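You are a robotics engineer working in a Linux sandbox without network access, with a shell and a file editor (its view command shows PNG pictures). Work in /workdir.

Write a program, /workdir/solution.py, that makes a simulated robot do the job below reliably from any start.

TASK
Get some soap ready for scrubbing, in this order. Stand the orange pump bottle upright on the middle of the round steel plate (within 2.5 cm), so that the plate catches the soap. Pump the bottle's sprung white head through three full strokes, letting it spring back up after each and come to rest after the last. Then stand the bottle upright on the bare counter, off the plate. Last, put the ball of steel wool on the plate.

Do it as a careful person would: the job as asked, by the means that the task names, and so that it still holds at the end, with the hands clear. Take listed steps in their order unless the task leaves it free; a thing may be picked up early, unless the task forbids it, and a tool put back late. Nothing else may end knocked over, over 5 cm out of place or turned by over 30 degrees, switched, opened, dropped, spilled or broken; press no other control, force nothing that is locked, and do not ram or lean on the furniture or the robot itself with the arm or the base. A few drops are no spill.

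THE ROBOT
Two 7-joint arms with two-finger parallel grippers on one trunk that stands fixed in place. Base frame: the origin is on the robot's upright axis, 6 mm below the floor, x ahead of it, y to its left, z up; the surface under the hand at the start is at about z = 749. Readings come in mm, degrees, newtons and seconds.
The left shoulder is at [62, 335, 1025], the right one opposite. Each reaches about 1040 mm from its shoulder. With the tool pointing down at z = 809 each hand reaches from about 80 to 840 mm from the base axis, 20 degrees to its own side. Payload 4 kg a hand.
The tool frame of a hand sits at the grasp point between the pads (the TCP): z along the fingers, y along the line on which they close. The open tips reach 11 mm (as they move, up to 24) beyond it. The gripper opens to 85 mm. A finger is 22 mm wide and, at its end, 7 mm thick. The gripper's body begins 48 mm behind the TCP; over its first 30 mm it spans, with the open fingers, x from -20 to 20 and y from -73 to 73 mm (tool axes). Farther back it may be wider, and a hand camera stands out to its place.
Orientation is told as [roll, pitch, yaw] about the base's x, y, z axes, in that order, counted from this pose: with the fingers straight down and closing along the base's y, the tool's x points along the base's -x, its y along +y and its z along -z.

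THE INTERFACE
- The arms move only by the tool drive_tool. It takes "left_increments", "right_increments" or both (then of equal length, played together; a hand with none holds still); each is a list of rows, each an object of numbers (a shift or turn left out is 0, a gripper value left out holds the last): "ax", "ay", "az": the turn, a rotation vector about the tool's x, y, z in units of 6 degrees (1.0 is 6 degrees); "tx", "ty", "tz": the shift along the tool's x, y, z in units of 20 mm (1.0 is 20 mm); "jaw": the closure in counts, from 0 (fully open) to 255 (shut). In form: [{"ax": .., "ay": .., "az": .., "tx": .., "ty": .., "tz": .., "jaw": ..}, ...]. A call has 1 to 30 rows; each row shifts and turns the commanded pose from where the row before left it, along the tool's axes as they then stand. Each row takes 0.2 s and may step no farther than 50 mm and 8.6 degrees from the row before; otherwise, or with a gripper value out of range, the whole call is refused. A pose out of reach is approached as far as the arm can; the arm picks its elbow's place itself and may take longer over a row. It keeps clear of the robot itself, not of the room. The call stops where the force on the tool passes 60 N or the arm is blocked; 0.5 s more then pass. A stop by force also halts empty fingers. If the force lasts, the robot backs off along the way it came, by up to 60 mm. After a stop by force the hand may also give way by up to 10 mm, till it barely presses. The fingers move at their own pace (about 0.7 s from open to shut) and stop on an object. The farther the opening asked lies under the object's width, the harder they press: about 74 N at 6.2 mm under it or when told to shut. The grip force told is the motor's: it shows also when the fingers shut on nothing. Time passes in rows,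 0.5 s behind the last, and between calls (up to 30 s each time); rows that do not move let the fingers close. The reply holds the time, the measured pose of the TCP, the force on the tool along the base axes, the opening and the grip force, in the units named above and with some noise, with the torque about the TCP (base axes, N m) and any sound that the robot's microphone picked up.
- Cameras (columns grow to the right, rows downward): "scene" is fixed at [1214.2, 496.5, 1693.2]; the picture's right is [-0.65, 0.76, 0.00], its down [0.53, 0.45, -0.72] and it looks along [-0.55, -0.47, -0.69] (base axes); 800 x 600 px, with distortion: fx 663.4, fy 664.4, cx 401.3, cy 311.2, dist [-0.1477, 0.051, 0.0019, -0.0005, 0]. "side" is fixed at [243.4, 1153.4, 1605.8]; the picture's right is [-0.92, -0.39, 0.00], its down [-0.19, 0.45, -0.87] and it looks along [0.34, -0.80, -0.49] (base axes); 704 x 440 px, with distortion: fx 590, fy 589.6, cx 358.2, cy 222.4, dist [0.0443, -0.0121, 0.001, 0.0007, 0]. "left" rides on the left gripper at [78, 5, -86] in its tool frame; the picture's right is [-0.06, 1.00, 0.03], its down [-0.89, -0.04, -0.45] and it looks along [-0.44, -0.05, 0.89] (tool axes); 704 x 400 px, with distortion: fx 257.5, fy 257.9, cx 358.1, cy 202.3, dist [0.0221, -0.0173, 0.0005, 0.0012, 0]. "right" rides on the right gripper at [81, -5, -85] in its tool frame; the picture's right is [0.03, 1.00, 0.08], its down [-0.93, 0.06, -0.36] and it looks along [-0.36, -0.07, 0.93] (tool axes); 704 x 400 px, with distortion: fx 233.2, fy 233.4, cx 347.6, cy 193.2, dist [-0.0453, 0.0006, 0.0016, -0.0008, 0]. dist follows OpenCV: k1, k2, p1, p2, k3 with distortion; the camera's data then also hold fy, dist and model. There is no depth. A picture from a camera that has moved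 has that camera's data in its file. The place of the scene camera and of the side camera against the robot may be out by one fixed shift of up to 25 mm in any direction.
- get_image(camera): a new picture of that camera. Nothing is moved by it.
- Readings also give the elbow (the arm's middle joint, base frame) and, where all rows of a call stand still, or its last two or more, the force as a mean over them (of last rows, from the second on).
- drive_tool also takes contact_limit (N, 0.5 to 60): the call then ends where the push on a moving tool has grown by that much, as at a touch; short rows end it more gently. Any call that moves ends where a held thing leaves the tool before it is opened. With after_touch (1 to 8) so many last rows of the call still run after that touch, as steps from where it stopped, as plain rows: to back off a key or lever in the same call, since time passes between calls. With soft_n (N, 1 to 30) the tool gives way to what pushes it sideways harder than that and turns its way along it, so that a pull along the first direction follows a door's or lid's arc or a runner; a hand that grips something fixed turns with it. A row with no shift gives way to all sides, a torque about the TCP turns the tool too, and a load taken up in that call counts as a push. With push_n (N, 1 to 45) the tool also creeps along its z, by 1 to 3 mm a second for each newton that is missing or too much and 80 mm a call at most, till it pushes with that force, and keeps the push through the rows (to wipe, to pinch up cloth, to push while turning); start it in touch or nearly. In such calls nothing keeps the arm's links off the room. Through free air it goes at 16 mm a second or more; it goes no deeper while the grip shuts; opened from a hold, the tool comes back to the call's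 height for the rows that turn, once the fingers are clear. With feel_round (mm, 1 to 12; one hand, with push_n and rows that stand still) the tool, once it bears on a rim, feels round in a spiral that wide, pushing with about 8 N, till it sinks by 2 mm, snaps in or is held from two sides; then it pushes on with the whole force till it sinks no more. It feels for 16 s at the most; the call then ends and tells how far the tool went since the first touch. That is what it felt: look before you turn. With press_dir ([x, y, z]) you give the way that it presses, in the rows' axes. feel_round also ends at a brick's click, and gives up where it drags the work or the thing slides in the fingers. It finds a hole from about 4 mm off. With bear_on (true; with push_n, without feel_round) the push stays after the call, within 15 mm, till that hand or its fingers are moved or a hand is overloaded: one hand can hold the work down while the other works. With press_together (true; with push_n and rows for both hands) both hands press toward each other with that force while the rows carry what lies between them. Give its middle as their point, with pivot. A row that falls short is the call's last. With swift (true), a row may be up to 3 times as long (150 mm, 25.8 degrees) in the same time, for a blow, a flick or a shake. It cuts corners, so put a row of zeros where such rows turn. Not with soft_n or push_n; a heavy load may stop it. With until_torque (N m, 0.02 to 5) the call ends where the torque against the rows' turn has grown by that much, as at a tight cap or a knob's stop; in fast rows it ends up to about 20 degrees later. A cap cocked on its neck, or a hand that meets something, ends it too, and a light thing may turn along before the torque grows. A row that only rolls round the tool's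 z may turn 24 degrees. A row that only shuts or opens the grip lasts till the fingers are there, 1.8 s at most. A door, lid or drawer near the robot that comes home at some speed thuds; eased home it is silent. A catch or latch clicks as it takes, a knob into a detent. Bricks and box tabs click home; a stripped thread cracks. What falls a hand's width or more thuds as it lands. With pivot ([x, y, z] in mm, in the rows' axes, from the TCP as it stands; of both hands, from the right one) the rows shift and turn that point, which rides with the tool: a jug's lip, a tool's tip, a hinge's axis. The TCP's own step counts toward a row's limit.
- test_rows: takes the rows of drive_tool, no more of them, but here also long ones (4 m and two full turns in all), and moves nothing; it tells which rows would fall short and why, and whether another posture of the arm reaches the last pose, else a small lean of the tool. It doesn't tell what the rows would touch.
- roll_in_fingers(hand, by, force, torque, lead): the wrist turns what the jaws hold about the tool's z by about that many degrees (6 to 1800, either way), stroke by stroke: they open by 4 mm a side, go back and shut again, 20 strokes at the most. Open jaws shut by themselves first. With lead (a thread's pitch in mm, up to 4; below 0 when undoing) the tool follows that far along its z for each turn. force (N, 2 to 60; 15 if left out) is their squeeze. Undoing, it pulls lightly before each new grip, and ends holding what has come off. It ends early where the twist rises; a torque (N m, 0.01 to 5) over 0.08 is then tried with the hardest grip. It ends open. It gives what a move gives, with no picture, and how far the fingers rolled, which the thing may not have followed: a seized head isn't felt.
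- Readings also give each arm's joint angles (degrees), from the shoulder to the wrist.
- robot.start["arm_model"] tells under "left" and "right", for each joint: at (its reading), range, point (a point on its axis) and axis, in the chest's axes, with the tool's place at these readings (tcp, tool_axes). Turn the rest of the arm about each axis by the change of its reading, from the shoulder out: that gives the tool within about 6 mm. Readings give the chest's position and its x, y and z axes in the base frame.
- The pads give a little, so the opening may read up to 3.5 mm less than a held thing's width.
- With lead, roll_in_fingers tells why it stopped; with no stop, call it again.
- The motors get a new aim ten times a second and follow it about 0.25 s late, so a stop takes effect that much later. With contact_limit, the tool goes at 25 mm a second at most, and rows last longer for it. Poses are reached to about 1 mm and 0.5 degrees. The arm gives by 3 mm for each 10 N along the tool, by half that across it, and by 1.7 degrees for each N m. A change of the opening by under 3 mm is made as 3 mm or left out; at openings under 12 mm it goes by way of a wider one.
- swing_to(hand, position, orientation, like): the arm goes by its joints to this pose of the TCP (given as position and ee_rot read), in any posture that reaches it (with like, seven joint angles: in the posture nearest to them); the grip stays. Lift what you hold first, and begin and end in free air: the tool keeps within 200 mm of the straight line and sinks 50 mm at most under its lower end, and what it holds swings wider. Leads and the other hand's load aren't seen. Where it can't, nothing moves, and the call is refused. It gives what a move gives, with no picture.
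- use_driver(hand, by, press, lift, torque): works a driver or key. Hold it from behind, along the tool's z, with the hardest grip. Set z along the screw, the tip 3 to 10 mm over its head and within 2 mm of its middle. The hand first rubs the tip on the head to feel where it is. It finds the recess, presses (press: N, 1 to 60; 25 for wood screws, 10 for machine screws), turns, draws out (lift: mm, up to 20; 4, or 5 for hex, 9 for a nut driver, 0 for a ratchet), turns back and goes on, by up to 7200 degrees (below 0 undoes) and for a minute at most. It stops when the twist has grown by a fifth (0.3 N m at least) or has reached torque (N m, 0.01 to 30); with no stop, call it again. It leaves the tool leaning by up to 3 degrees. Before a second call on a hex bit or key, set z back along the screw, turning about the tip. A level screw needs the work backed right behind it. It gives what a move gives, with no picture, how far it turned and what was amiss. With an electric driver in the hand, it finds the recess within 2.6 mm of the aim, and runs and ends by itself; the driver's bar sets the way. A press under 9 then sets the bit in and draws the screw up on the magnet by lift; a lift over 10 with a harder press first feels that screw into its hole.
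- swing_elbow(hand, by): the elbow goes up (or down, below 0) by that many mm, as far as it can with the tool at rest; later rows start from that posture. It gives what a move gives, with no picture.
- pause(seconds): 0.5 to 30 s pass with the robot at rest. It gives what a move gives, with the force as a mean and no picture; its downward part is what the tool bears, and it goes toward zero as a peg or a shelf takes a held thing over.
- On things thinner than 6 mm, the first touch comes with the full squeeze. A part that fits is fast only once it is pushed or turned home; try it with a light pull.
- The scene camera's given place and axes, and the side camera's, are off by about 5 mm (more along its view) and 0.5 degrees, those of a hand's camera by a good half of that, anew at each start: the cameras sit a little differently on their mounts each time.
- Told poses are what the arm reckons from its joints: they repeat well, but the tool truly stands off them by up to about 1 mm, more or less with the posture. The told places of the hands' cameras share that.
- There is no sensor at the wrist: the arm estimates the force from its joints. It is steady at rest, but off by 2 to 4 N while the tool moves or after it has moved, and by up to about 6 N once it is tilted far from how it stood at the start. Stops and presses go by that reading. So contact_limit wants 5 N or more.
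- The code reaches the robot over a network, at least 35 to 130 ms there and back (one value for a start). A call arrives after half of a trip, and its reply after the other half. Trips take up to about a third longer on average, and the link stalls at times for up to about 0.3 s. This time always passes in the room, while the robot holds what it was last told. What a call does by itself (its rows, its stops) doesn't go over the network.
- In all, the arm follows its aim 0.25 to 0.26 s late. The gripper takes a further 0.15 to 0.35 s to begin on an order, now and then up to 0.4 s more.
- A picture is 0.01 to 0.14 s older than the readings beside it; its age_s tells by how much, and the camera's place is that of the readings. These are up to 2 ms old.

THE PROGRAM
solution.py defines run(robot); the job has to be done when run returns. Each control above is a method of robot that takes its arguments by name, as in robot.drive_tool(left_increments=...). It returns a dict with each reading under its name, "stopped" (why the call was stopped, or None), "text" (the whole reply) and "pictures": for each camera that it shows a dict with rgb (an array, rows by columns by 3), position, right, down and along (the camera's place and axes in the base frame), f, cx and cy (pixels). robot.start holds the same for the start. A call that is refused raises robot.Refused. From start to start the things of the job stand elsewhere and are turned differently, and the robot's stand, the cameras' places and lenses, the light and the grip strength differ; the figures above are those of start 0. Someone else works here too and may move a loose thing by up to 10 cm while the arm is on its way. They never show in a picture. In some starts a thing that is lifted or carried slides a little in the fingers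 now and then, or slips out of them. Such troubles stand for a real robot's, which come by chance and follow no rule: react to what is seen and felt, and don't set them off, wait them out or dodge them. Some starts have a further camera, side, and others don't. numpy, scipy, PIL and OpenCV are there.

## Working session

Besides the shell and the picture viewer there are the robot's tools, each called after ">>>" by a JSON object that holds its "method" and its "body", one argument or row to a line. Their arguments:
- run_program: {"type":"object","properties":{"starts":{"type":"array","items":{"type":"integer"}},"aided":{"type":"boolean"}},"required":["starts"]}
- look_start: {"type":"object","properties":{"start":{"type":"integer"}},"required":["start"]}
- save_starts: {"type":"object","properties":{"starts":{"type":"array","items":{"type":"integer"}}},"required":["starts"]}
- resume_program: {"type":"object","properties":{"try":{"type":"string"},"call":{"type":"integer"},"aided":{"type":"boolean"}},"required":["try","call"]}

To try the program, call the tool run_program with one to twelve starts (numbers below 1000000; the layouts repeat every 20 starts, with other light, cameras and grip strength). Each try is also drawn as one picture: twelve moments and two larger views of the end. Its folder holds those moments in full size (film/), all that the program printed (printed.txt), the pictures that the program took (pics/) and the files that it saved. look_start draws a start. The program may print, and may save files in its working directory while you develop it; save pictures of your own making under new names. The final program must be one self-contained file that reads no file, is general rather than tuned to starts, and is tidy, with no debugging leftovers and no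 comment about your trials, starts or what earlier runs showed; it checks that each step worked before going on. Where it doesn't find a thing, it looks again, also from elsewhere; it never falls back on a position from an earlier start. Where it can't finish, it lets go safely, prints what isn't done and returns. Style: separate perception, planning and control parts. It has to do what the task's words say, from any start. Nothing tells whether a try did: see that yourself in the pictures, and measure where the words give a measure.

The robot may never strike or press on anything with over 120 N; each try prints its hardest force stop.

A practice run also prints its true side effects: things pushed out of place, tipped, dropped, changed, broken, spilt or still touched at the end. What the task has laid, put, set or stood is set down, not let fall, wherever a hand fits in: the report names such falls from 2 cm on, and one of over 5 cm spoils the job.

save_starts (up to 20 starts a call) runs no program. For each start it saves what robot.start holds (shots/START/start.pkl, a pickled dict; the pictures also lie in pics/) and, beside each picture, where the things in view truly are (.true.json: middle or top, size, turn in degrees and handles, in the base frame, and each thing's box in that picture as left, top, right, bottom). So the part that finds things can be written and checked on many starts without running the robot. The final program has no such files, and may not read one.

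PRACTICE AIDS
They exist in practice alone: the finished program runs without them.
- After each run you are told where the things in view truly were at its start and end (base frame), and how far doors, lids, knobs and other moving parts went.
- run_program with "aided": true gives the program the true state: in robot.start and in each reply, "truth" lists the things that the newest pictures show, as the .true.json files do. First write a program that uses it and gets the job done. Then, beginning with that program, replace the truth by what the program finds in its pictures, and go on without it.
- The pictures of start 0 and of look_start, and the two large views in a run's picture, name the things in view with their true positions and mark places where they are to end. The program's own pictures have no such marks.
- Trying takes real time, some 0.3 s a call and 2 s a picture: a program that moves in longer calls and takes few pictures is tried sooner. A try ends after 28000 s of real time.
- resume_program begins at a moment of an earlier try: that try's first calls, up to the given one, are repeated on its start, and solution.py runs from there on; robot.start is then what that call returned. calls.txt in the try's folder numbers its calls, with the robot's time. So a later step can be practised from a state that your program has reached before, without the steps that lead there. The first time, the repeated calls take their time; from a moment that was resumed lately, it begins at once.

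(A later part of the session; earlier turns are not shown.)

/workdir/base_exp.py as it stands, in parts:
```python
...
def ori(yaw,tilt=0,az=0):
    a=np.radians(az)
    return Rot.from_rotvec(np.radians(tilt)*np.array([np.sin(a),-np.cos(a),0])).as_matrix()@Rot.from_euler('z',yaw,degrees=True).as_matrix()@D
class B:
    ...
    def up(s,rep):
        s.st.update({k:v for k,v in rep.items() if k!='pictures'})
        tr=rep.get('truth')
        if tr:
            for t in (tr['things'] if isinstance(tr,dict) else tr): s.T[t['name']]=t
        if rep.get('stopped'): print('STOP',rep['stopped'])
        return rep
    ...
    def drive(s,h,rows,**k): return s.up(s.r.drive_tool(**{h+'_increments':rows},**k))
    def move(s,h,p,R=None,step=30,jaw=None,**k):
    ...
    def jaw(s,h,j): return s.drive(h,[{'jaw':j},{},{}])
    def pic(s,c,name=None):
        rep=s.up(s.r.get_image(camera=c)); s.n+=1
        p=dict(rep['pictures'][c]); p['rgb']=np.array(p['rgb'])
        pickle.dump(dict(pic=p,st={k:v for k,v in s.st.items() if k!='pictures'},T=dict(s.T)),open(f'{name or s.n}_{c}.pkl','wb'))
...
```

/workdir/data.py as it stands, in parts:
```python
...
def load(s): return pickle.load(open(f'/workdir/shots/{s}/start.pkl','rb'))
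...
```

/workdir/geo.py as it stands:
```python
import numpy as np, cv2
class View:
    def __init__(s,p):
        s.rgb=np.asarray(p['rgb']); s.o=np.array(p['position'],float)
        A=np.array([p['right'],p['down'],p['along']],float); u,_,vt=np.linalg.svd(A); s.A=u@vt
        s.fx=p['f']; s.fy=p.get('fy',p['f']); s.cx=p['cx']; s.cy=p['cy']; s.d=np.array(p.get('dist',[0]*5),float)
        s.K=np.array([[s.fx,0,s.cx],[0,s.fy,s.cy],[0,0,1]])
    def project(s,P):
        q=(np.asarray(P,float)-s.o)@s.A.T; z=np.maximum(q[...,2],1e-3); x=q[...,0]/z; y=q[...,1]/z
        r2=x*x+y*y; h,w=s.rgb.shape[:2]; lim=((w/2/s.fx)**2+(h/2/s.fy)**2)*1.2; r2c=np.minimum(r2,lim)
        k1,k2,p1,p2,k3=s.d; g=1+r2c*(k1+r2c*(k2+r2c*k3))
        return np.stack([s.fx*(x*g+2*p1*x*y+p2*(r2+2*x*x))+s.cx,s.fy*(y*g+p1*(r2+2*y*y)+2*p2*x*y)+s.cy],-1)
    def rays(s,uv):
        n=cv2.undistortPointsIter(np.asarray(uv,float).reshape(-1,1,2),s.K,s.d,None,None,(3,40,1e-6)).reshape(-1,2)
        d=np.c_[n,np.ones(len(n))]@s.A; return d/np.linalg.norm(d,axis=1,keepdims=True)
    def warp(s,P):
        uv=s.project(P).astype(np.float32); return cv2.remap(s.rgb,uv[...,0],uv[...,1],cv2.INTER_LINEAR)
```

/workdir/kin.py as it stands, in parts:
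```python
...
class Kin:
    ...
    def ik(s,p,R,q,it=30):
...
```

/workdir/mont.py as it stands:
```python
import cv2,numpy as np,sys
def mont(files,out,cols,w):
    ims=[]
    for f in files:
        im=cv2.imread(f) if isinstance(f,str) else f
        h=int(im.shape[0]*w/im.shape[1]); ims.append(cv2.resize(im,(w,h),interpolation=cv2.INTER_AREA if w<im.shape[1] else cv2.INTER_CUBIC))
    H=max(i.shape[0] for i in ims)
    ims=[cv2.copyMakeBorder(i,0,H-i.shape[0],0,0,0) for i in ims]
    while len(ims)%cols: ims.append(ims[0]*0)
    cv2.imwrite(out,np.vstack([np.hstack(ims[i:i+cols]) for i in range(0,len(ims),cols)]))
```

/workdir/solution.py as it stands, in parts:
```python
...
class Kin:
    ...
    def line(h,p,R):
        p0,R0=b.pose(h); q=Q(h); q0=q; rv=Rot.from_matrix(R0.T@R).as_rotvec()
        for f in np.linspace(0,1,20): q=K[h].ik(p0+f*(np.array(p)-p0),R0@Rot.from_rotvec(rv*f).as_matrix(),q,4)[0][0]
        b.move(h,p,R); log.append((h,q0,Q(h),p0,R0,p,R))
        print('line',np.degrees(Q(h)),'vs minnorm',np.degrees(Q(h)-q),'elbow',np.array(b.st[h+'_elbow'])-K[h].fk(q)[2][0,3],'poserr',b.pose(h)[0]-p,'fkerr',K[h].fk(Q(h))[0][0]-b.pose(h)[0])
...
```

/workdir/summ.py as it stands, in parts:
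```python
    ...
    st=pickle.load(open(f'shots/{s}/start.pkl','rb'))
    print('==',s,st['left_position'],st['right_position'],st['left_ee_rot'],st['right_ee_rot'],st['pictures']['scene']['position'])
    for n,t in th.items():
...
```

```bash
cd /workdir; python3 - <<'E'
import pickle
from geo import *; from mont import mont; from base_exp import *
ims=[]
for n,ax in(('g90',1),('g180',0),('g270',1),('s180',0),('s270',1)):
    d=pickle.load(open(f'runs/005_start0/{n}_left.pkl','rb')); v=View(d['pic']); st=d['st']
    p=np.array(st['right_position']); R=Rot.from_euler('xyz',st['right_ee_rot'],degrees=True).as_matrix()@D
    print(n,(v.o-p)@R)
    a,z=np.meshgrid(np.arange(-130,130,.6),np.arange(-380,50,.6))
    im=v.warp(p+a[...,None]*R[:,ax]+z[...,None]*R[:,2])[...,::-1]; im=(255*(im/255.)**0.6).astype(np.uint8).copy()
    for k in range(-100,101,50): x=int((k+130)/.6); cv2.line(im,(x,0),(x,900),(0,255,255),1); cv2.putText(im,str(k),(x,12),0,.45,(0,0,255))
    for k in range(-350,50,50): y=int((k+380)/.6); cv2.line(im,(0,y),(900,y),(0,255,255),1); cv2.putText(im,str(k),(0,y),0,.45,(0,0,255))
    ims.append(im)
mont(ims,'m1.png',5,400)
E
```

```text
g90 [ 335.3730131    52.25994724 -251.4       ]
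g180 [  56.49513529 -334.73497275 -251.57175459]
g270 [-335.44246     -54.94658825 -251.11120738]
s180 [  55.58000904 -336.57762522 -250.83417788]
s270 [-334.86842926  -54.45168011 -252.07340125]
```

View /workdir/m1.png

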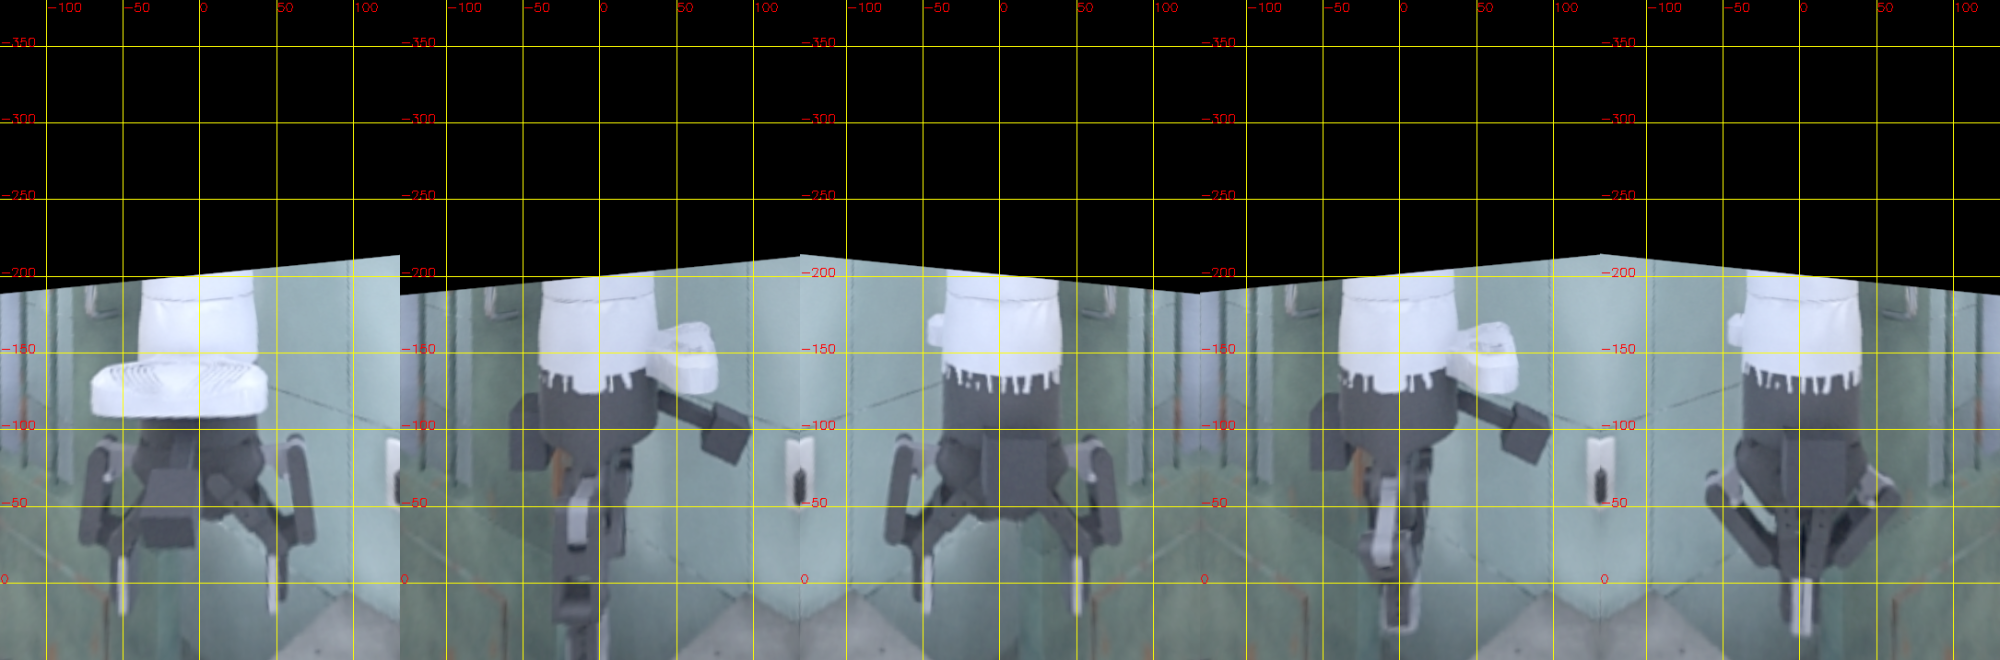

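```bash
cd /workdir; cat base_exp.py kin.py > solution.py; cat >> solution.py <<'E'
def run(robot):
    np.set_printoptions(precision=1,suppress=True,linewidth=200)
    b=B(robot); K={h:Kin(robot.start,h) for h in('left','right')}; h='left'
    def swing(h,p,R):
        q=K[h].ik(np.array(p),R,np.radians([10,20,0,80,0,80,50]))[0][0]
        b.up(robot.swing_to(hand=h,position=list(map(float,p)),orientation=Rot.from_matrix(R@D).as_euler('xyz',degrees=True).tolist(),like=np.degrees(q).tolist()))
    def sh(tag,n='hand wash bottle'):
        t=b.T[n]; print(tag,b.st['t'],b.st[h+'_position'],b.st[h+'_force'],b.st[h+'_width'],b.st[h+'_grip_force'],t['centre'],t.get('tilt'),t.get('yaw'),t.get('top_z'),b.T['hand wash pump']['now'])
    bo=b.T['hand wash bottle']; c=np.array(bo['centre']); z0,z1=bo['foot_top_z']
    R=ori(bo['yaw']+90)
    swing(h,[c[0],c[1],z1+130],R); b.jaw(h,60); b.pic(h); sh('above'); c=np.array(b.T['hand wash bottle']['centre']); R=ori(b.T['hand wash bottle']['yaw']+90)
    b.move(h,[c[0],c[1],z1+80],R); b.pic(h)
    b.move(h,[c[0],c[1],z1+14],R,step=10,contact_limit=10); sh('at'); b.pic(h)
    b.jaw(h,255);  b.pic(h);b.pic('right');sh('grip')
    b.move(h,[c[0],c[1],z1+14+45],R,step=15); b.up(robot.pause(seconds=1)); sh('lift')
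    pl=np.array(b.T['steel side plate']['centre'])
    for f in(.25,.5,.75,1): b.move(h,[*(c+f*(pl-c))[:2],z1+14+45],R); sh('carry')
    b.pic(h)
    rep=b.move(h,[pl[0],pl[1],z1+8],R,step=3,contact_limit=6); sh('down')
    b.jaw(h,100); b.move(h,[pl[0],pl[1],z1+90],R); b.jaw(h,255); b.pic(h); sh('shut')
    b.move(h,[pl[0],pl[1],z1+70],R)
    for i in range(16):
        rep=b.drive(h,[{'tz':0.15}]); sh(i)
        if abs(b.st[h+'_force'][2])>45 or rep['stopped']: break
    b.pic(h); b.pic('right')
    rep=b.move(h,[pl[0],pl[1],z1+130],R); sh('up');b.jaw(h,0);b.pic(h)
    W='steel scourer'; w=np.array(b.T[W]['centre']); R=ori(190,30,10)
    b.move(h,w-140*R[:,2]+[0,0,130],R); b.pic(h); w=np.array(b.T[W]['centre']); b.move(h,w-60*R[:,2]+[0,0,10],R); b.pic(h); sh('wool',W)
    b.move(h,w+[0,0,8],R,step=10,contact_limit=8); b.pic(h); sh('at',W)
    for j in(30,50,70,90): b.jaw(h,j); sh(j,W)
    b.pic(h)
    b.move(h,w+[0,0,40],R);sh('lift',W)
    for k in(1,2): b.move(h,w+[-40*k,-30*k,40],R);sh('carry',W)
    b.move(h,w+[-80,-60,8],R); b.jaw(h,0); b.move(h,w+[-80,-60,100],R); b.pic(h); sh('end',W); print(b.T[W])
E
```

```text
(no output)
```

>>> {"method": "run_program", "body": {
  "starts": [14],
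  "aided": true
}}

```text
start 14: the program ran to its end; ended at 74 s after 62 calls; force stops 0; side effects: none; picture: runs/006_start14/film.png
truly, at the start (base frame, mm): hand wash bottle middle [400.0, 200.0, 820.0], turned 15.0 degrees; steel side plate middle [460.0, 431.0, 761.0], turned 14.0 degrees; hand wash pump middle [406.0, 178.0, 921.0], slid to -0.0 (shut 0.0, open 17.0); utility counter top [577.0, 467.0, 753.0], turned 176.0 degrees; steel scourer middle [515.0, 661.0, 771.0]; washing powder box middle [644.0, 560.0, 866.0], turned -81.0 degrees; lantern charging cradle middle [594.0, 70.0, 767.0], turned -94.0 degrees; lantern charging cradle plug middle [785.0, -14.0, 921.0], turned -94.0 degrees; lantern charger wall switch middle [783.0, 69.0, 926.0], turned to -11.0 degrees (shut -11.0, open 11.0)
truly, at the end (base frame, mm): hand wash bottle middle [416.0, 148.0, 820.0], turned 15.0 degrees; steel side plate middle [460.0, 431.0, 761.0], turned 14.0 degrees; hand wash pump middle [422.0, 126.0, 921.0], slid to -0.0 (shut 0.0, open 17.0); utility counter top [577.0, 467.0, 753.0], turned 176.0 degrees; steel scourer middle [436.0, 601.0, 771.0]; washing powder box middle [644.0, 560.0, 866.0], turned -81.0 degrees; clothes peg middle [602.0, 795.0, 761.0], turned 152.0 degrees; clothes peg middle [503.0, 847.0, 761.0], turned 150.0 degrees; top utility drawer middle [436.0, 737.0, 607.0], slid to 62.3 (shut 0.0, open 333.0); clothes peg middle [607.0, 820.0, 761.0], turned 150.0 degrees; clothes peg middle [509.0, 871.0, 761.0], turned 150.0 degrees; bag clip arm middle [432.0, 669.0, 572.0], turned to -0.0 degrees (shut 0.0, open 60.0); bag clip arm middle [423.0, 533.0, 572.0], turned to -0.0 degrees (shut 0.0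, open 60.0); bag clip middle [432.0, 668.0, 566.0], turned -90.0 degrees; bag clip middle [423.0, 531.0, 566.0], turned -89.0 degrees; clothes peg middle [621.0, 840.0, 761.0], turned 148.0 degrees
truly, parts that move: hand wash pump slides from 0 (shut) to 17 (open) mm: -0 at the start, -0 to -0 on the way, -0 at the end; lantern charger wall switch turns from -11 (shut) to 11 (open) degrees: -11 at the start, -11 to -11 on the way, -11 at the end; bag clip arm turns from 0 (shut) to 60 (open) degrees: -0 at the start, -0 to -0 on the way, -0 at the end; bag clip arm turns from 0 (shut) to 60 (open) degrees: -0 at the start, -0 to -0 on the way, -0 at the end; bag clip arm turns from 0 (shut) to 60 (open) degrees: -0 at the start, -0 to -0 on the way, -0 at the end; top utility drawer slides from 0 (shut) to 333 (open) mm: 62.3 at the start, 62.3 to 62.3 on the way, 62.3 at the end; bag clip arm turns from 0 (shut) to 60 (open) degrees: -0 at the start, -0 to -0 on the way, -0 at the end
945.5] [0.5, 0.0, -0.3] 0.0 55.0 [416.0, 148.0, 820.0] 0 15.0 None -0.0
4 39.6 [460.2, 431.1, 942.9] [0.2, -0.2, -0.6] 0.0 55.3 [416.0, 148.0, 820.0] 0 15.0 None -0.0
5 40.3 [460.3, 431.0, 939.3] [0.7, 0.1, -0.3] 0.0 55.4 [416.0, 148.0, 820.0] 0 15.0 None -0.0
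6 41.1 [460.1, 431.2, 936.9] [0.1, 0.3, -0.9] 0.0 54.9 [416.0, 148.0, 820.0] 0 15.0 None -0.0
7 41.8 [460.2, 431.1, 934.1] [-0.5, 0.5, -0.4] 0.0 55.3 [416.0, 148.0, 820.0] 0 15.0 None -0.0
8 42.6 [460.3, 431.3, 930.6] [-0.8, 0.2, -0.5] 0.0 55.5 [416.0, 148.0, 820.0] 0 15.0 None -0.0
9 43.3 [460.3, 431.1, 927.1] [-0.5, 0.5, 0.1] 0.0 54.9 [416.0, 148.0, 820.0] 0 15.0 None -0.0
10 44.1 [460.1, 430.9, 924.8] [0.0, 0.7, 0.3] 0.0 55.6 [416.0, 148.0, 820.0] 0 15.0 None -0.0
11 44.8 [460.1, 431.1, 921.9] [0.1, 0.6, -0.1] 0.0 54.9 [416.0, 148.0, 820.0] 0 15.0 None -0.0
12 45.6 [460.0, 430.9, 918.4] [0.6, 0.1, -0.8] 0.0 55.1 [416.0, 148.0, 820.0] 0 15.0 None -0.0
13 46.4 [460.1, 431.1, 915.2] [0.2, -0.4, -0.4] 0.0 54.8 [416.0, 148.0, 820.0] 0 15.0 None -0.0
14 47.1 [460.4, 431.3, 912.9] [0.5, -0.2, 0.1] 0.0 55.3 [416.0, 148.0, 820.0] 0 15.0 None -0.0
15 47.9 [460.6, 431.2, 909.2] [0.4, -0.8, 0.0] 0.0 55.2 [416.0, 148.0, 820.0] 0 15.0 None -0.0
up 49.4 [459.1, 431.2, 1019.0] [0.6, 0.3, -1.9] 0.0 54.6 [416.0, 148.0, 820.0] 0 15.0 None -0.0
wool 56.5 [485.7, 656.6, 833.0] [-0.2, -0.2, -0.3] 84.8 0.1 [515.0, 661.0, 771.0] None None 789.0 -0.0
at 59.5 [514.6, 661.1, 779.5] [-0.2, -1.1, -0.9] 84.8 0.1 [515.0, 661.0, 771.0] None None 789.0 -0.0
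30 61.1 [514.6, 661.0, 779.6] [-0.4, -1.3, -0.6] 74.8 0.8 [515.0, 661.0, 771.0] None None 789.0 -0.0
50 63.1 [514.3, 660.8, 779.3] [0.1, -1.1, 0.8] 68.8 2.9 [515.0, 661.0, 770.0] None None 789.0 -0.0
70 64.7 [514.1, 660.7, 779.7] [-0.1, -1.3, 0.8] 62.5 4.2 [516.0, 661.0, 770.0] None None 789.0 -0.0
90 66.2 [514.5, 660.7, 779.5] [-0.7, -1.2, 0.9] 55.2 6.2 [517.0, 661.0, 770.0] None None 790.0 -0.0
lift 67.2 [514.7, 661.2, 810.2] [-0.3, -1.3, -1.3] 55.2 5.2 [517.0, 662.0, 798.0] None None 817.0 -0.0
carry 68.2 [476.0, 631.5, 812.4] [-0.2, -0.6, -1.6] 55.2 5.0 [478.0, 632.0, 800.0] None None 818.0 -0.0
carry 69.5 [434.8, 601.1, 810.8] [-0.8, 0.2, -0.9] 55.2 5.4 [437.0, 602.0, 798.0] None None 816.0 -0.0
end 73.9 [434.5, 600.7, 871.8] [-0.2, 0.9, -0.9] 85.2 0.0 [436.0, 601.0, 771.0] None None 789.0 -0.0
{'name': 'steel scourer', 'centre': [436.0, 601.0, 771.0], 'corners': [[457.0, 568.0, 772.0], [469.0, 617.0, 766.0], [416.0, 635.0, 774.0], [403.0, 585.0, 766.0]], 'top_z': 789.0}
```

```bash
cd /workdir; head -c 3300 runs/006_start14/printed.txt; python3 -c "
from mont import *; import glob
mont([f for f in sorted(glob.glob('runs/006_start14/pics/*.png')) if '/000' not in f],'m1.png',4,500)"
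```

```text
above 12.5 [399.8, 200.3, 1018.1] [-0.4, 0.6, -1.7] 65.2 0.0 [400.0, 200.0, 820.0] 0 15.0 None -0.0
at 16.7 [400.6, 199.6, 901.9] [0.3, -0.9, -0.3] 65.2 0.1 [416.0, 148.0, 820.0] 0 15.0 None -0.0
grip 18.7 [400.6, 199.5, 902.2] [0.4, -0.8, -0.7] 0.0 54.7 [416.0, 148.0, 820.0] 0 15.0 None -0.0
lift 21.6 [399.8, 199.7, 946.5] [0.3, -0.7, -1.3] 0.0 54.7 [416.0, 148.0, 820.0] 0 15.0 None -0.0
carry 22.8 [414.9, 257.8, 946.9] [0.8, -0.4, -0.3] 0.0 55.5 [416.0, 148.0, 820.0] 0 15.0 None -0.0
carry 23.7 [430.5, 316.3, 947.6] [1.4, 0.0, 0.0] 0.0 55.6 [416.0, 148.0, 820.0] 0 15.0 None -0.0
carry 24.7 [444.1, 373.4, 946.3] [0.2, -0.2, -2.0] 0.0 55.1 [416.0, 148.0, 820.0] 0 15.0 None -0.0
carry 25.6 [460.2, 430.4, 947.1] [0.4, -0.4, -0.6] 0.0 55.3 [416.0, 148.0, 820.0] 0 15.0 None -0.0
down 29.8 [460.8, 430.7, 896.9] [0.0, 0.4, 0.0] 0.0 55.3 [416.0, 148.0, 820.0] 0 15.0 None -0.0
shut 35.0 [460.2, 430.9, 978.4] [1.2, -0.4, -1.4] 0.0 55.2 [416.0, 148.0, 820.0] 0 15.0 None -0.0
0 36.6 [460.0, 430.9, 955.3] [-0.3, -0.2, -1.2] 0.0 55.0 [416.0, 148.0, 820.0] 0 15.0 None -0.0
1 37.3 [460.4, 430.9, 951.5] [0.0, -0.4, -0.3] 0.0 55.7 [416.0, 148.0, 820.0] 0 15.0 None -0.0
2 38.1 [460.0, 430.9, 948.2] [0.2, 0.3, -0.4] 0.0 55.4 [416.0, 148.0, 820.0] 0 15.0 None -0.0
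3 38.8 [460.1, 431.1, 945.5] [0.5, 0.0, -0.3] 0.0 55.0 [416.0, 148.0, 820.0] 0 15.0 None -0.0
4 39.6 [460.2, 431.1, 942.9] [0.2, -0.2, -0.6] 0.0 55.3 [416.0, 148.0, 820.0] 0 15.0 None -0.0
5 40.3 [460.3, 431.0, 939.3] [0.7, 0.1, -0.3] 0.0 55.4 [416.0, 148.0, 820.0] 0 15.0 None -0.0
6 41.1 [460.1, 431.2, 936.9] [0.1, 0.3, -0.9] 0.0 54.9 [416.0, 148.0, 820.0] 0 15.0 None -0.0
7 41.8 [460.2, 431.1, 934.1] [-0.5, 0.5, -0.4] 0.0 55.3 [416.0, 148.0, 820.0] 0 15.0 None -0.0
8 42.6 [460.3, 431.3, 930.6] [-0.8, 0.2, -0.5] 0.0 55.5 [416.0, 148.0, 820.0] 0 15.0 None -0.0
9 43.3 [460.3, 431.1, 927.1] [-0.5, 0.5, 0.1] 0.0 54.9 [416.0, 148.0, 820.0] 0 15.0 None -0.0
10 44.1 [460.1, 430.9, 924.8] [0.0, 0.7, 0.3] 0.0 55.6 [416.0, 148.0, 820.0] 0 15.0 None -0.0
11 44.8 [460.1, 431.1, 921.9] [0.1, 0.6, -0.1] 0.0 54.9 [416.0, 148.0, 820.0] 0 15.0 None -0.0
12 45.6 [460.0, 430.9, 918.4] [0.6, 0.1, -0.8] 0.0 55.1 [416.0, 148.0, 820.0] 0 15.0 None -0.0
13 46.4 [460.1, 431.1, 915.2] [0.2, -0.4, -0.4] 0.0 54.8 [416.0, 148.0, 820.0] 0 15.0 None -0.0
14 47.1 [460.4, 431.3, 912.9] [0.5, -0.2, 0.1] 0.0 55.3 [416.0, 148.0, 820.0] 0 15.0 None -0.0
15 47.9 [460.6, 431.2, 909.2] [0.4, -0.8, 0.0] 0.0 55.2 [416.0, 148.0, 820.0] 0 15.0 None -0.0
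up 49.4 [459.1, 431.2, 1019.0] [0.6, 0.3, -1.9] 0.0 54.6 [416.0, 148.0, 820.0] 0 15.0 None -0.0
wool 56.5 [485.7, 656.6, 833.0] [-0.2, -0.2, -0.3] 84.8 0.1 [515.0, 661.0, 771.0] None None 789.0 -0.0
at 59.5 [514.6, 661.1, 779.5] [-0.2, -1.1, -0.9] 84.8 0.1 [515.0, 661.0, 771.0] None None 789.0 -0.0
30 61.1 [514.6, 661.0, 779.6] [-0.4, -1.3, -0.6] 74.8 0.8 [515.0, 661.0, 771.0] None None 789.0 -0.0
50 63.1 [514.3, 660.8, 779.3] [0.1, -1.1, 0.8] 68.8 2.9 [515.0, 661.0, 770.0] None None 789.0 -0.0
70 64.7 [514.1, 660.7, 779.7] [-0.1, -1.3, 0.8] 62.5 4.2 [516.0, 661.0, 770.0] None None 789.0 -0.0
90 66.2 [514.5, 660.7, 779.5] [-0.7, -1.2, 0.9] 55.2 6.2 [517.0, 661.0, 770.0] None None 790.0 -0.0
lift 67.2 [514.7, 661.2, 810.2] [-0.3, -1.3, -1.3] 55.2 5.2 [517.0, 662.0, 798.0] None None 817.0 -0.0
c
```

View /workdir/m1.png

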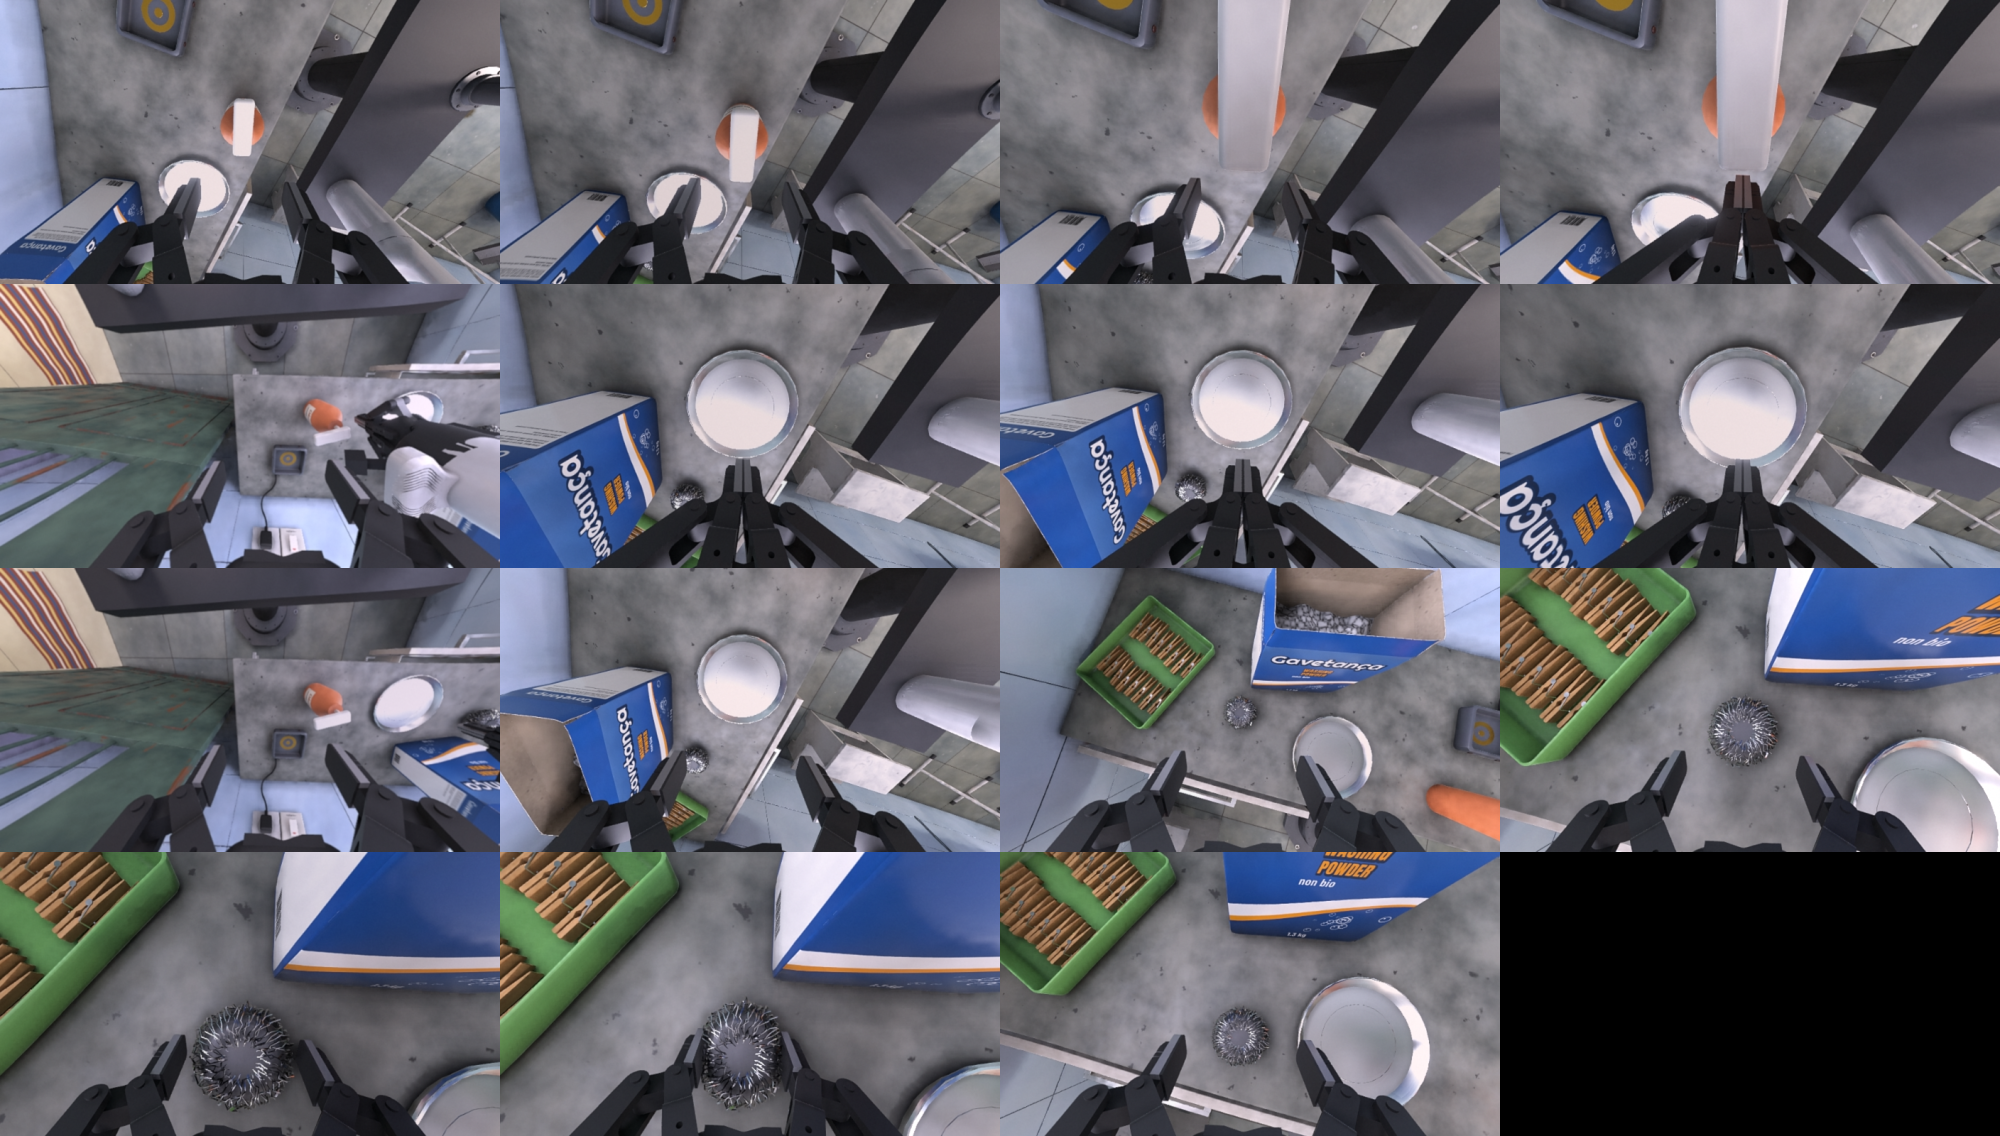

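```bash
cd /workdir; python3 - <<'E'
s=open('solution.py').read()
s=s.replace("""    b.move(h,[c[0],c[1],z1+80],R); b.pic(h)
    b.move(h,[c[0],c[1],z1+14],R,step=10,contact_limit=10); sh('at'); b.pic(h)
""","""    for k in range(3):
        b.move(h,[c[0],c[1],z1+80],R); b.pic(h); sh('pre')
        b.move(h,[c[0],c[1],z1+14],R,step=10,contact_limit=10); sh('at'); b.pic(h)
        if np.linalg.norm(c-b.T['hand wash bottle']['centre'])<3: break
        b.move(h,[c[0],c[1],z1+80],R); c=np.array(b.T['hand wash bottle']['centre'])
""")
s=s.replace("    def sh(tag,n='hand wash bottle'):\n        t=b.T[n]; print(","    F=open('log.txt','w',buffering=1)\n    def sh(tag,n='hand wash bottle'):\n        t=b.T[n]; print(").replace("b.T['hand wash pump']['now'])","b.T['hand wash pump']['now'],b.st['stopped'] or '',file=F)").replace("; print(b.T[W])","")
open('solution.py','w').write(s)
E
```

```text
(no output)
```

>>> {"method": "run_program", "body": {
  "starts": [14,34,54],
  "aided": true
}}

```text
start 14: the program ran to its end; ended at 75 s after 61 calls; force stops 0; side effects: hand wash pump was pressed out of turn; hand wash pump was not taken as far as it goes; picture: runs/007_start14/film.png
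truly, at the start (base frame, mm): hand wash bottle middle [400.0, 200.0, 820.0], turned 15.0 degrees; steel side plate middle [460.0, 431.0, 761.0], turned 14.0 degrees; hand wash pump middle [406.0, 178.0, 921.0], slid to -0.0 (shut 0.0, open 17.0); utility counter top [577.0, 467.0, 753.0], turned 176.0 degrees; steel scourer middle [515.0, 661.0, 771.0]; washing powder box middle [644.0, 560.0, 866.0], turned -81.0 degrees; lantern charging cradle middle [594.0, 70.0, 767.0], turned -94.0 degrees; lantern charging cradle plug middle [785.0, -14.0, 921.0], turned -94.0 degrees; lantern charger wall switch middle [783.0, 69.0, 926.0], turned to -11.0 degrees (shut -11.0, open 11.0)
truly, at the end (base frame, mm): hand wash bottle middle [462.0, 432.0, 825.0], turned 14.0 degrees; steel side plate middle [461.0, 431.0, 761.0], turned 14.0 degrees; hand wash pump middle [468.0, 410.0, 925.0], slid to -0.0 (shut 0.0, open 17.0); utility counter top [577.0, 467.0, 753.0], turned 176.0 degrees; steel scourer middle [437.0, 602.0, 771.0]; washing powder box middle [644.0, 560.0, 866.0], turned -81.0 degrees; clothes peg middle [602.0, 795.0, 761.0], turned 152.0 degrees; clothes peg middle [503.0, 847.0, 761.0], turned 150.0 degrees; top utility drawer middle [436.0, 737.0, 607.0], slid to 62.3 (shut 0.0, open 333.0); clothes peg middle [607.0, 820.0, 761.0], turned 150.0 degrees; clothes peg middle [509.0, 871.0, 761.0], turned 150.0 degrees; bag clip arm middle [432.0, 669.0, 572.0], turned to -0.0 degrees (shut 0.0, open 60.0); bag clip arm middle [423.0, 533.0, 572.0], turned to -0.0 degrees (shut 0.0, open 60.0); bag clip middle [432.0, 668.0, 566.0], turned -90.0 degrees; bag clip middle [423.0, 531.0, 566.0], turned -89.0 degrees; clothes peg middle [621.0, 840.0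, 761.0], turned 148.0 degrees
truly, parts that move: hand wash pump slides from 0 (shut) to 17 (open) mm: -0 at the start, -0 to 16.6 on the way, -0 at the end; lantern charger wall switch turns from -11 (shut) to 11 (open) degrees: -11 at the start, -11 to -11 on the way, -11 at the end; bag clip arm turns from 0 (shut) to 60 (open) degrees: -0 at the start, -0 to -0 on the way, -0 at the end; bag clip arm turns from 0 (shut) to 60 (open) degrees: -0 at the start, -0 to -0 on the way, -0 at the end; bag clip arm turns from 0 (shut) to 60 (open) degrees: -0 at the start, -0 to -0 on the way, -0 at the end; top utility drawer slides from 0 (shut) to 333 (open) mm: 62.3 at the start, 62.3 to 62.3 on the way, 62.3 at the end; bag clip arm turns from 0 (shut) to 60 (open) degrees: -0 at the start, -0 to -0 on the way, -0 at the end
STOP stopped in row 17 (left hand): the force on the tool changed by as much as was asked; the commanded pose now lies on the row's line, as far along as the tool got

start 34: the program ran to its end; ended at 80 s after 66 calls; force stops 0; side effects: hand wash pump was pressed out of turn; hand wash pump was not taken as far as it goes; picture: runs/007_start34/film.png
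truly, at the start (base frame, mm): hand wash bottle middle [400.0, 200.0, 820.0], turned 15.0 degrees; steel side plate middle [460.0, 431.0, 761.0], turned 14.0 degrees; hand wash pump middle [406.0, 178.0, 921.0], slid to -0.0 (shut 0.0, open 17.0); utility counter top [577.0, 467.0, 753.0], turned 176.0 degrees; steel scourer middle [515.0, 661.0, 771.0]; washing powder box middle [644.0, 560.0, 866.0], turned -81.0 degrees; lantern charging cradle middle [594.0, 70.0, 767.0], turned -94.0 degrees; clothes peg middle [503.0, 847.0, 761.0], turned 150.0 degrees; clothes peg middle [602.0, 795.0, 761.0], turned 152.0 degrees; lantern charging cradle plug middle [785.0, -14.0, 921.0], turned -94.0 degrees; clothes peg middle [509.0, 871.0, 761.0], turned 150.0 degrees; lantern charger wall switch middle [783.0, 69.0, 926.0], turned to -11.0 degrees (shut -11.0, open 11.0); clothes peg middle [607.0, 820.0, 761.0], turned 150.0 degrees
truly, at the end (base frame, mm): hand wash bottle middle [462.0, 430.0, 824.0], turned 11.0 degrees; steel side plate middle [461.0, 431.0, 761.0], turned 14.0 degrees; hand wash pump middle [466.0, 408.0, 925.0], slid to -0.0 (shut 0.0, open 17.0); utility counter top [577.0, 467.0, 753.0], turned 176.0 degrees; steel scourer middle [436.0, 601.0, 771.0]; washing powder box middle [644.0, 560.0, 866.0], turned -81.0 degrees; clothes peg middle [602.0, 795.0, 761.0], turned 152.0 degrees; clothes peg middle [503.0, 847.0, 761.0], turned 150.0 degrees; top utility drawer middle [436.0, 737.0, 607.0], slid to 62.3 (shut 0.0, open 333.0); clothes peg middle [607.0, 820.0, 761.0], turned 150.0 degrees; clothes peg middle [509.0, 871.0, 761.0], turned 150.0 degrees; bag clip arm middle [423.0, 533.0, 572.0], turned to -0.0 degrees (shut 0.0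, open 60.0); bag clip arm middle [475.0, 533.0, 572.0], turned to -0.0 degrees (shut 0.0, open 60.0); bag clip arm middle [489.0, 668.0, 572.0], turned to -0.0 degrees (shut 0.0, open 60.0); clothes peg middle [621.0, 840.0, 761.0], turned 148.0 degrees; clothes peg middle [521.0, 892.0, 761.0], turned 149.0 degrees
truly, parts that move: hand wash pump slides from 0 (shut) to 17 (open) mm: -0 at the start, -0 to 16.6 on the way, -0 at the end; lantern charger wall switch turns from -11 (shut) to 11 (open) degrees: -11 at the start, -11 to -11 on the way, -11 at the end; bag clip arm turns from 0 (shut) to 60 (open) degrees: -0 at the start, -0 to -0 on the way, -0 at the end; bag clip arm turns from 0 (shut) to 60 (open) degrees: -0 at the start, -0 to -0 on the way, -0 at the end; bag clip arm turns from 0 (shut) to 60 (open) degrees: -0 at the start, -0 to -0 on the way, -0 at the end; top utility drawer slides from 0 (shut) to 333 (open) mm: 62.3 at the start, 62.3 to 62.3 on the way, 62.3 at the end; bag clip arm turns from 0 (shut) to 60 (open) degrees: -0 at the start, -0 to -0 on the way, -0 at the end; bag clip arm turns from 0 (shut) to 60 (open) degrees: -0 at the start, -0 to -0 on the way, -0 at the end
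STOP stopped in row 16 (left hand): the force on the tool changed by as much as was asked; the commanded pose now lies on the row's line, as far along as the tool got

start 54: the program crashed; ended at 0 s after 1 calls; force stops 0; side effects: none; picture: runs/007_start54/film.png
truly, at the start (base frame, mm): hand wash bottle middle [400.0, 200.0, 820.0], turned 15.0 degrees; steel side plate middle [460.0, 431.0, 761.0], turned 14.0 degrees; hand wash pump middle [406.0, 178.0, 921.0], slid to -0.0 (shut 0.0, open 17.0); utility counter top [577.0, 467.0, 753.0], turned 176.0 degrees; steel scourer middle [515.0, 661.0, 771.0]; washing powder box middle [644.0, 560.0, 866.0], turned -81.0 degrees; lantern charging cradle middle [594.0, 70.0, 767.0], turned -94.0 degrees; lantern charger wall switch middle [783.0, 69.0, 926.0], turned to -11.0 degrees (shut -11.0, open 11.0); lantern charging cradle plug middle [785.0, -14.0, 921.0], turned -94.0 degrees
truly, at the end (base frame, mm): hand wash bottle middle [400.0, 200.0, 820.0], turned 15.0 degrees; steel side plate middle [460.0, 431.0, 761.0], turned 14.0 degrees; hand wash pump middle [406.0, 178.0, 921.0], slid to -0.0 (shut 0.0, open 17.0); utility counter top [577.0, 467.0, 753.0], turned 176.0 degrees; steel scourer middle [515.0, 661.0, 771.0]; washing powder box middle [644.0, 560.0, 866.0], turned -81.0 degrees; lantern charging cradle middle [594.0, 70.0, 767.0], turned -94.0 degrees; lantern charger wall switch middle [783.0, 69.0, 926.0], turned to -11.0 degrees (shut -11.0, open 11.0); lantern charging cradle plug middle [785.0, -14.0, 921.0], turned -94.0 degrees
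truly, parts that move: hand wash pump slides from 0 (shut) to 17 (open) mm: -0 at the start, -0 to -0 on the way, -0 at the end; lantern charger wall switch turns from -11 (shut) to 11 (open) degrees: -11 at the start, -11 to -11 on the way, -11 at the end
Traceback (most recent call last):
  File "solution.py", line 72, in run
    swing(h,[c[0],c[1],z1+130],R); b.jaw(h,60); b.pic(h); sh('above'); c=np.array(b.T['hand wash bottle']['centre']); R=ori(b.T['hand wash bottle']['yaw']+90)
    ~~~~~^^^^^^^^^^^^^^^^^^^^^^^^
  File "solution.py", line 66, in swing
    b.up(robot.swing_to(hand=h,position=list(map(float,p)),orientation=Rot.from_matrix(R@D).as_euler('xyz',degrees=True).tolist(),like=np.degrees(q).tolist()))
         ~~~~~~~~~~~~~~^^^^^^^^^^^^^^^^^^^^^^^^^^^^^^^^^^^^^^^^^^^^^^^^^^^^^^^^^^^^^^^^^^^^^^^^^^^^^^^^^^^^^^^^^^^^^^^^^^^^^^^^^^^^^^^^^^^^^^^^^^^^^^^^^^^^^^^
Refused: it found no way there; nothing moved
```

```bash
cd /workdir; sed -n '1,/^up/p' runs/007_start14/log.txt | tr -d ','; for d in runs/008* runs/009*; do echo $d; cat $d/log.txt | tr -d ',' | sed 's/\.0 / /g' | grep -v -E '^(0|1|2|30|50|70) '; done
```

```text
above 12.5 [400.0 199.9 1017.5] [-0.6 0.6 -1.5] 65.2 0.0 [400.0 200.0 820.0] 0 15.0 None -0.0 
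pre 13.5 [399.9 200.2 968.5] [1.0 1.7 -1.2] 65.2 0.0 [400.0 200.0 820.0] 0 15.0 None -0.0 
at 16.7 [400.3 199.8 901.5] [0.1 -0.8 -0.3] 65.2 0.1 [400.0 200.0 820.0] 0 15.0 None -0.0 
grip 18.8 [400.3 199.7 901.6] [0.5 -0.6 0.1] 31.2 69.2 [400.0 200.0 820.0] 0 15.0 None -0.0 
lift 21.8 [399.0 200.1 947.5] [-0.2 -0.2 -3.5] 31.2 68.3 [399.0 201.0 866.0] 0 15.0 None -0.0 
carry 22.7 [415.2 258.0 947.1] [0.8 0.0 -2.7] 31.2 68.7 [415.0 258.0 866.0] 0 15.0 None -0.0 
carry 23.6 [430.1 316.3 947.1] [1.3 -0.2 -3.3] 31.2 69.0 [430.0 316.0 866.0] 0 15.0 None -0.0 
carry 24.6 [445.2 372.8 946.9] [1.0 -0.6 -4.4] 31.2 68.3 [445.0 373.0 865.0] 0 15.0 None -0.0 
carry 25.7 [459.4 430.7 946.1] [0.5 -0.4 -3.1] 31.2 68.7 [459.0 431.0 865.0] 0 15.0 None -0.0 
down 29.7 [460.4 430.9 906.1] [0.3 0.4 -3.5] 31.2 68.3 [460.0 431.0 825.0] 0 15.0 None -0.0 stopped in row 17 (left hand): the force on the tool changed by as much as was asked; the commanded pose now lies on the row's line as far along as the tool got
shut 34.3 [459.3 431.3 978.1] [2.1 -0.7 -1.2] 0.0 55.1 [461.0 432.0 825.0] 0 14.0 None -0.0 
0 35.9 [460.1 430.6 955.1] [-0.3 0.1 0.8] 0.0 58.7 [461.0 432.0 824.0] 0 14.0 None -0.0 
1 36.6 [460.1 430.6 955.0] [-1.6 0.0 5.5] 0.0 59.1 [461.0 432.0 824.0] 0 14.0 None -0.0 
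2 37.3 [460.4 430.7 954.1] [-2.5 -0.6 9.6] 0.0 58.4 [461.0 432.0 825.0] 0 14.0 None 1.2 
3 38.1 [460.8 430.7 951.9] [-3.4 -0.2 12.2] 0.0 58.8 [461.0 432.0 825.0] 0 14.0 None 3.1 
4 38.8 [460.4 430.7 950.5] [-3.1 -1.4 14.3] 0.0 58.4 [461.0 432.0 825.0] 0 14.0 None 4.7 
5 39.6 [460.8 430.5 948.9] [-3.6 -0.8 15.7] 0.0 59.2 [461.0 432.0 825.0] 0 14.0 None 6.2 
6 40.3 [460.8 430.6 947.0] [-3.3 -1.2 18.4] 0.0 59.2 [461.0 432.0 825.0] 0 14.0 None 8.0 
7 41.1 [460.7 430.7 944.8] [-4.5 -1.3 20.9] 0.0 58.8 [461.0 432.0 825.0] 0 14.0 None 10.1 
8 41.8 [460.7 430.6 943.1] [-6.0 -1.3 23.9] 0.0 58.3 [461.0 432.0 825.0] 0 14.0 None 11.9 
9 42.6 [461.1 430.7 941.7] [-7.1 -0.5 26.1] 0.0 58.5 [462.0 432.0 825.0] 0 14.0 None 13.4 
10 43.3 [460.8 430.6 939.9] [-6.7 -1.6 28.5] 0.0 59.2 [461.0 432.0 825.0] 0 14.0 None 15.0 
11 44.1 [460.8 430.9 938.2] [-6.9 -1.9 32.1] 0.0 58.9 [462.0 432.0 825.0] 0 14.0 None 16.6 
12 44.8 [461.0 430.9 938.2] [-8.5 -2.0 37.1] 0.0 58.7 [462.0 432.0 825.0] 0 14.0 None 16.6 
13 45.6 [461.0 430.9 938.1] [-9.2 -1.4 42.5] 0.0 58.5 [462.0 432.0 825.0] 0 14.0 None 16.6 
14 46.4 [461.2 430.9 938.1] [-10.9 -1.8 48.2] 0.0 58.8 [462.0 432.0 825.0] 0 14.0 None 16.6 
up 47.7 [460.4 431.9 992.7] [-0.2 -0.1 -1.8] 0.0 55.4 [462.0 432.0 825.0] 0 14.0 None -0.0 
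runs/008*
runs/009*cat: 'runs/008*/log.txt': No such file or directory
cat: 'runs/009*/log.txt': No such file or directory
```

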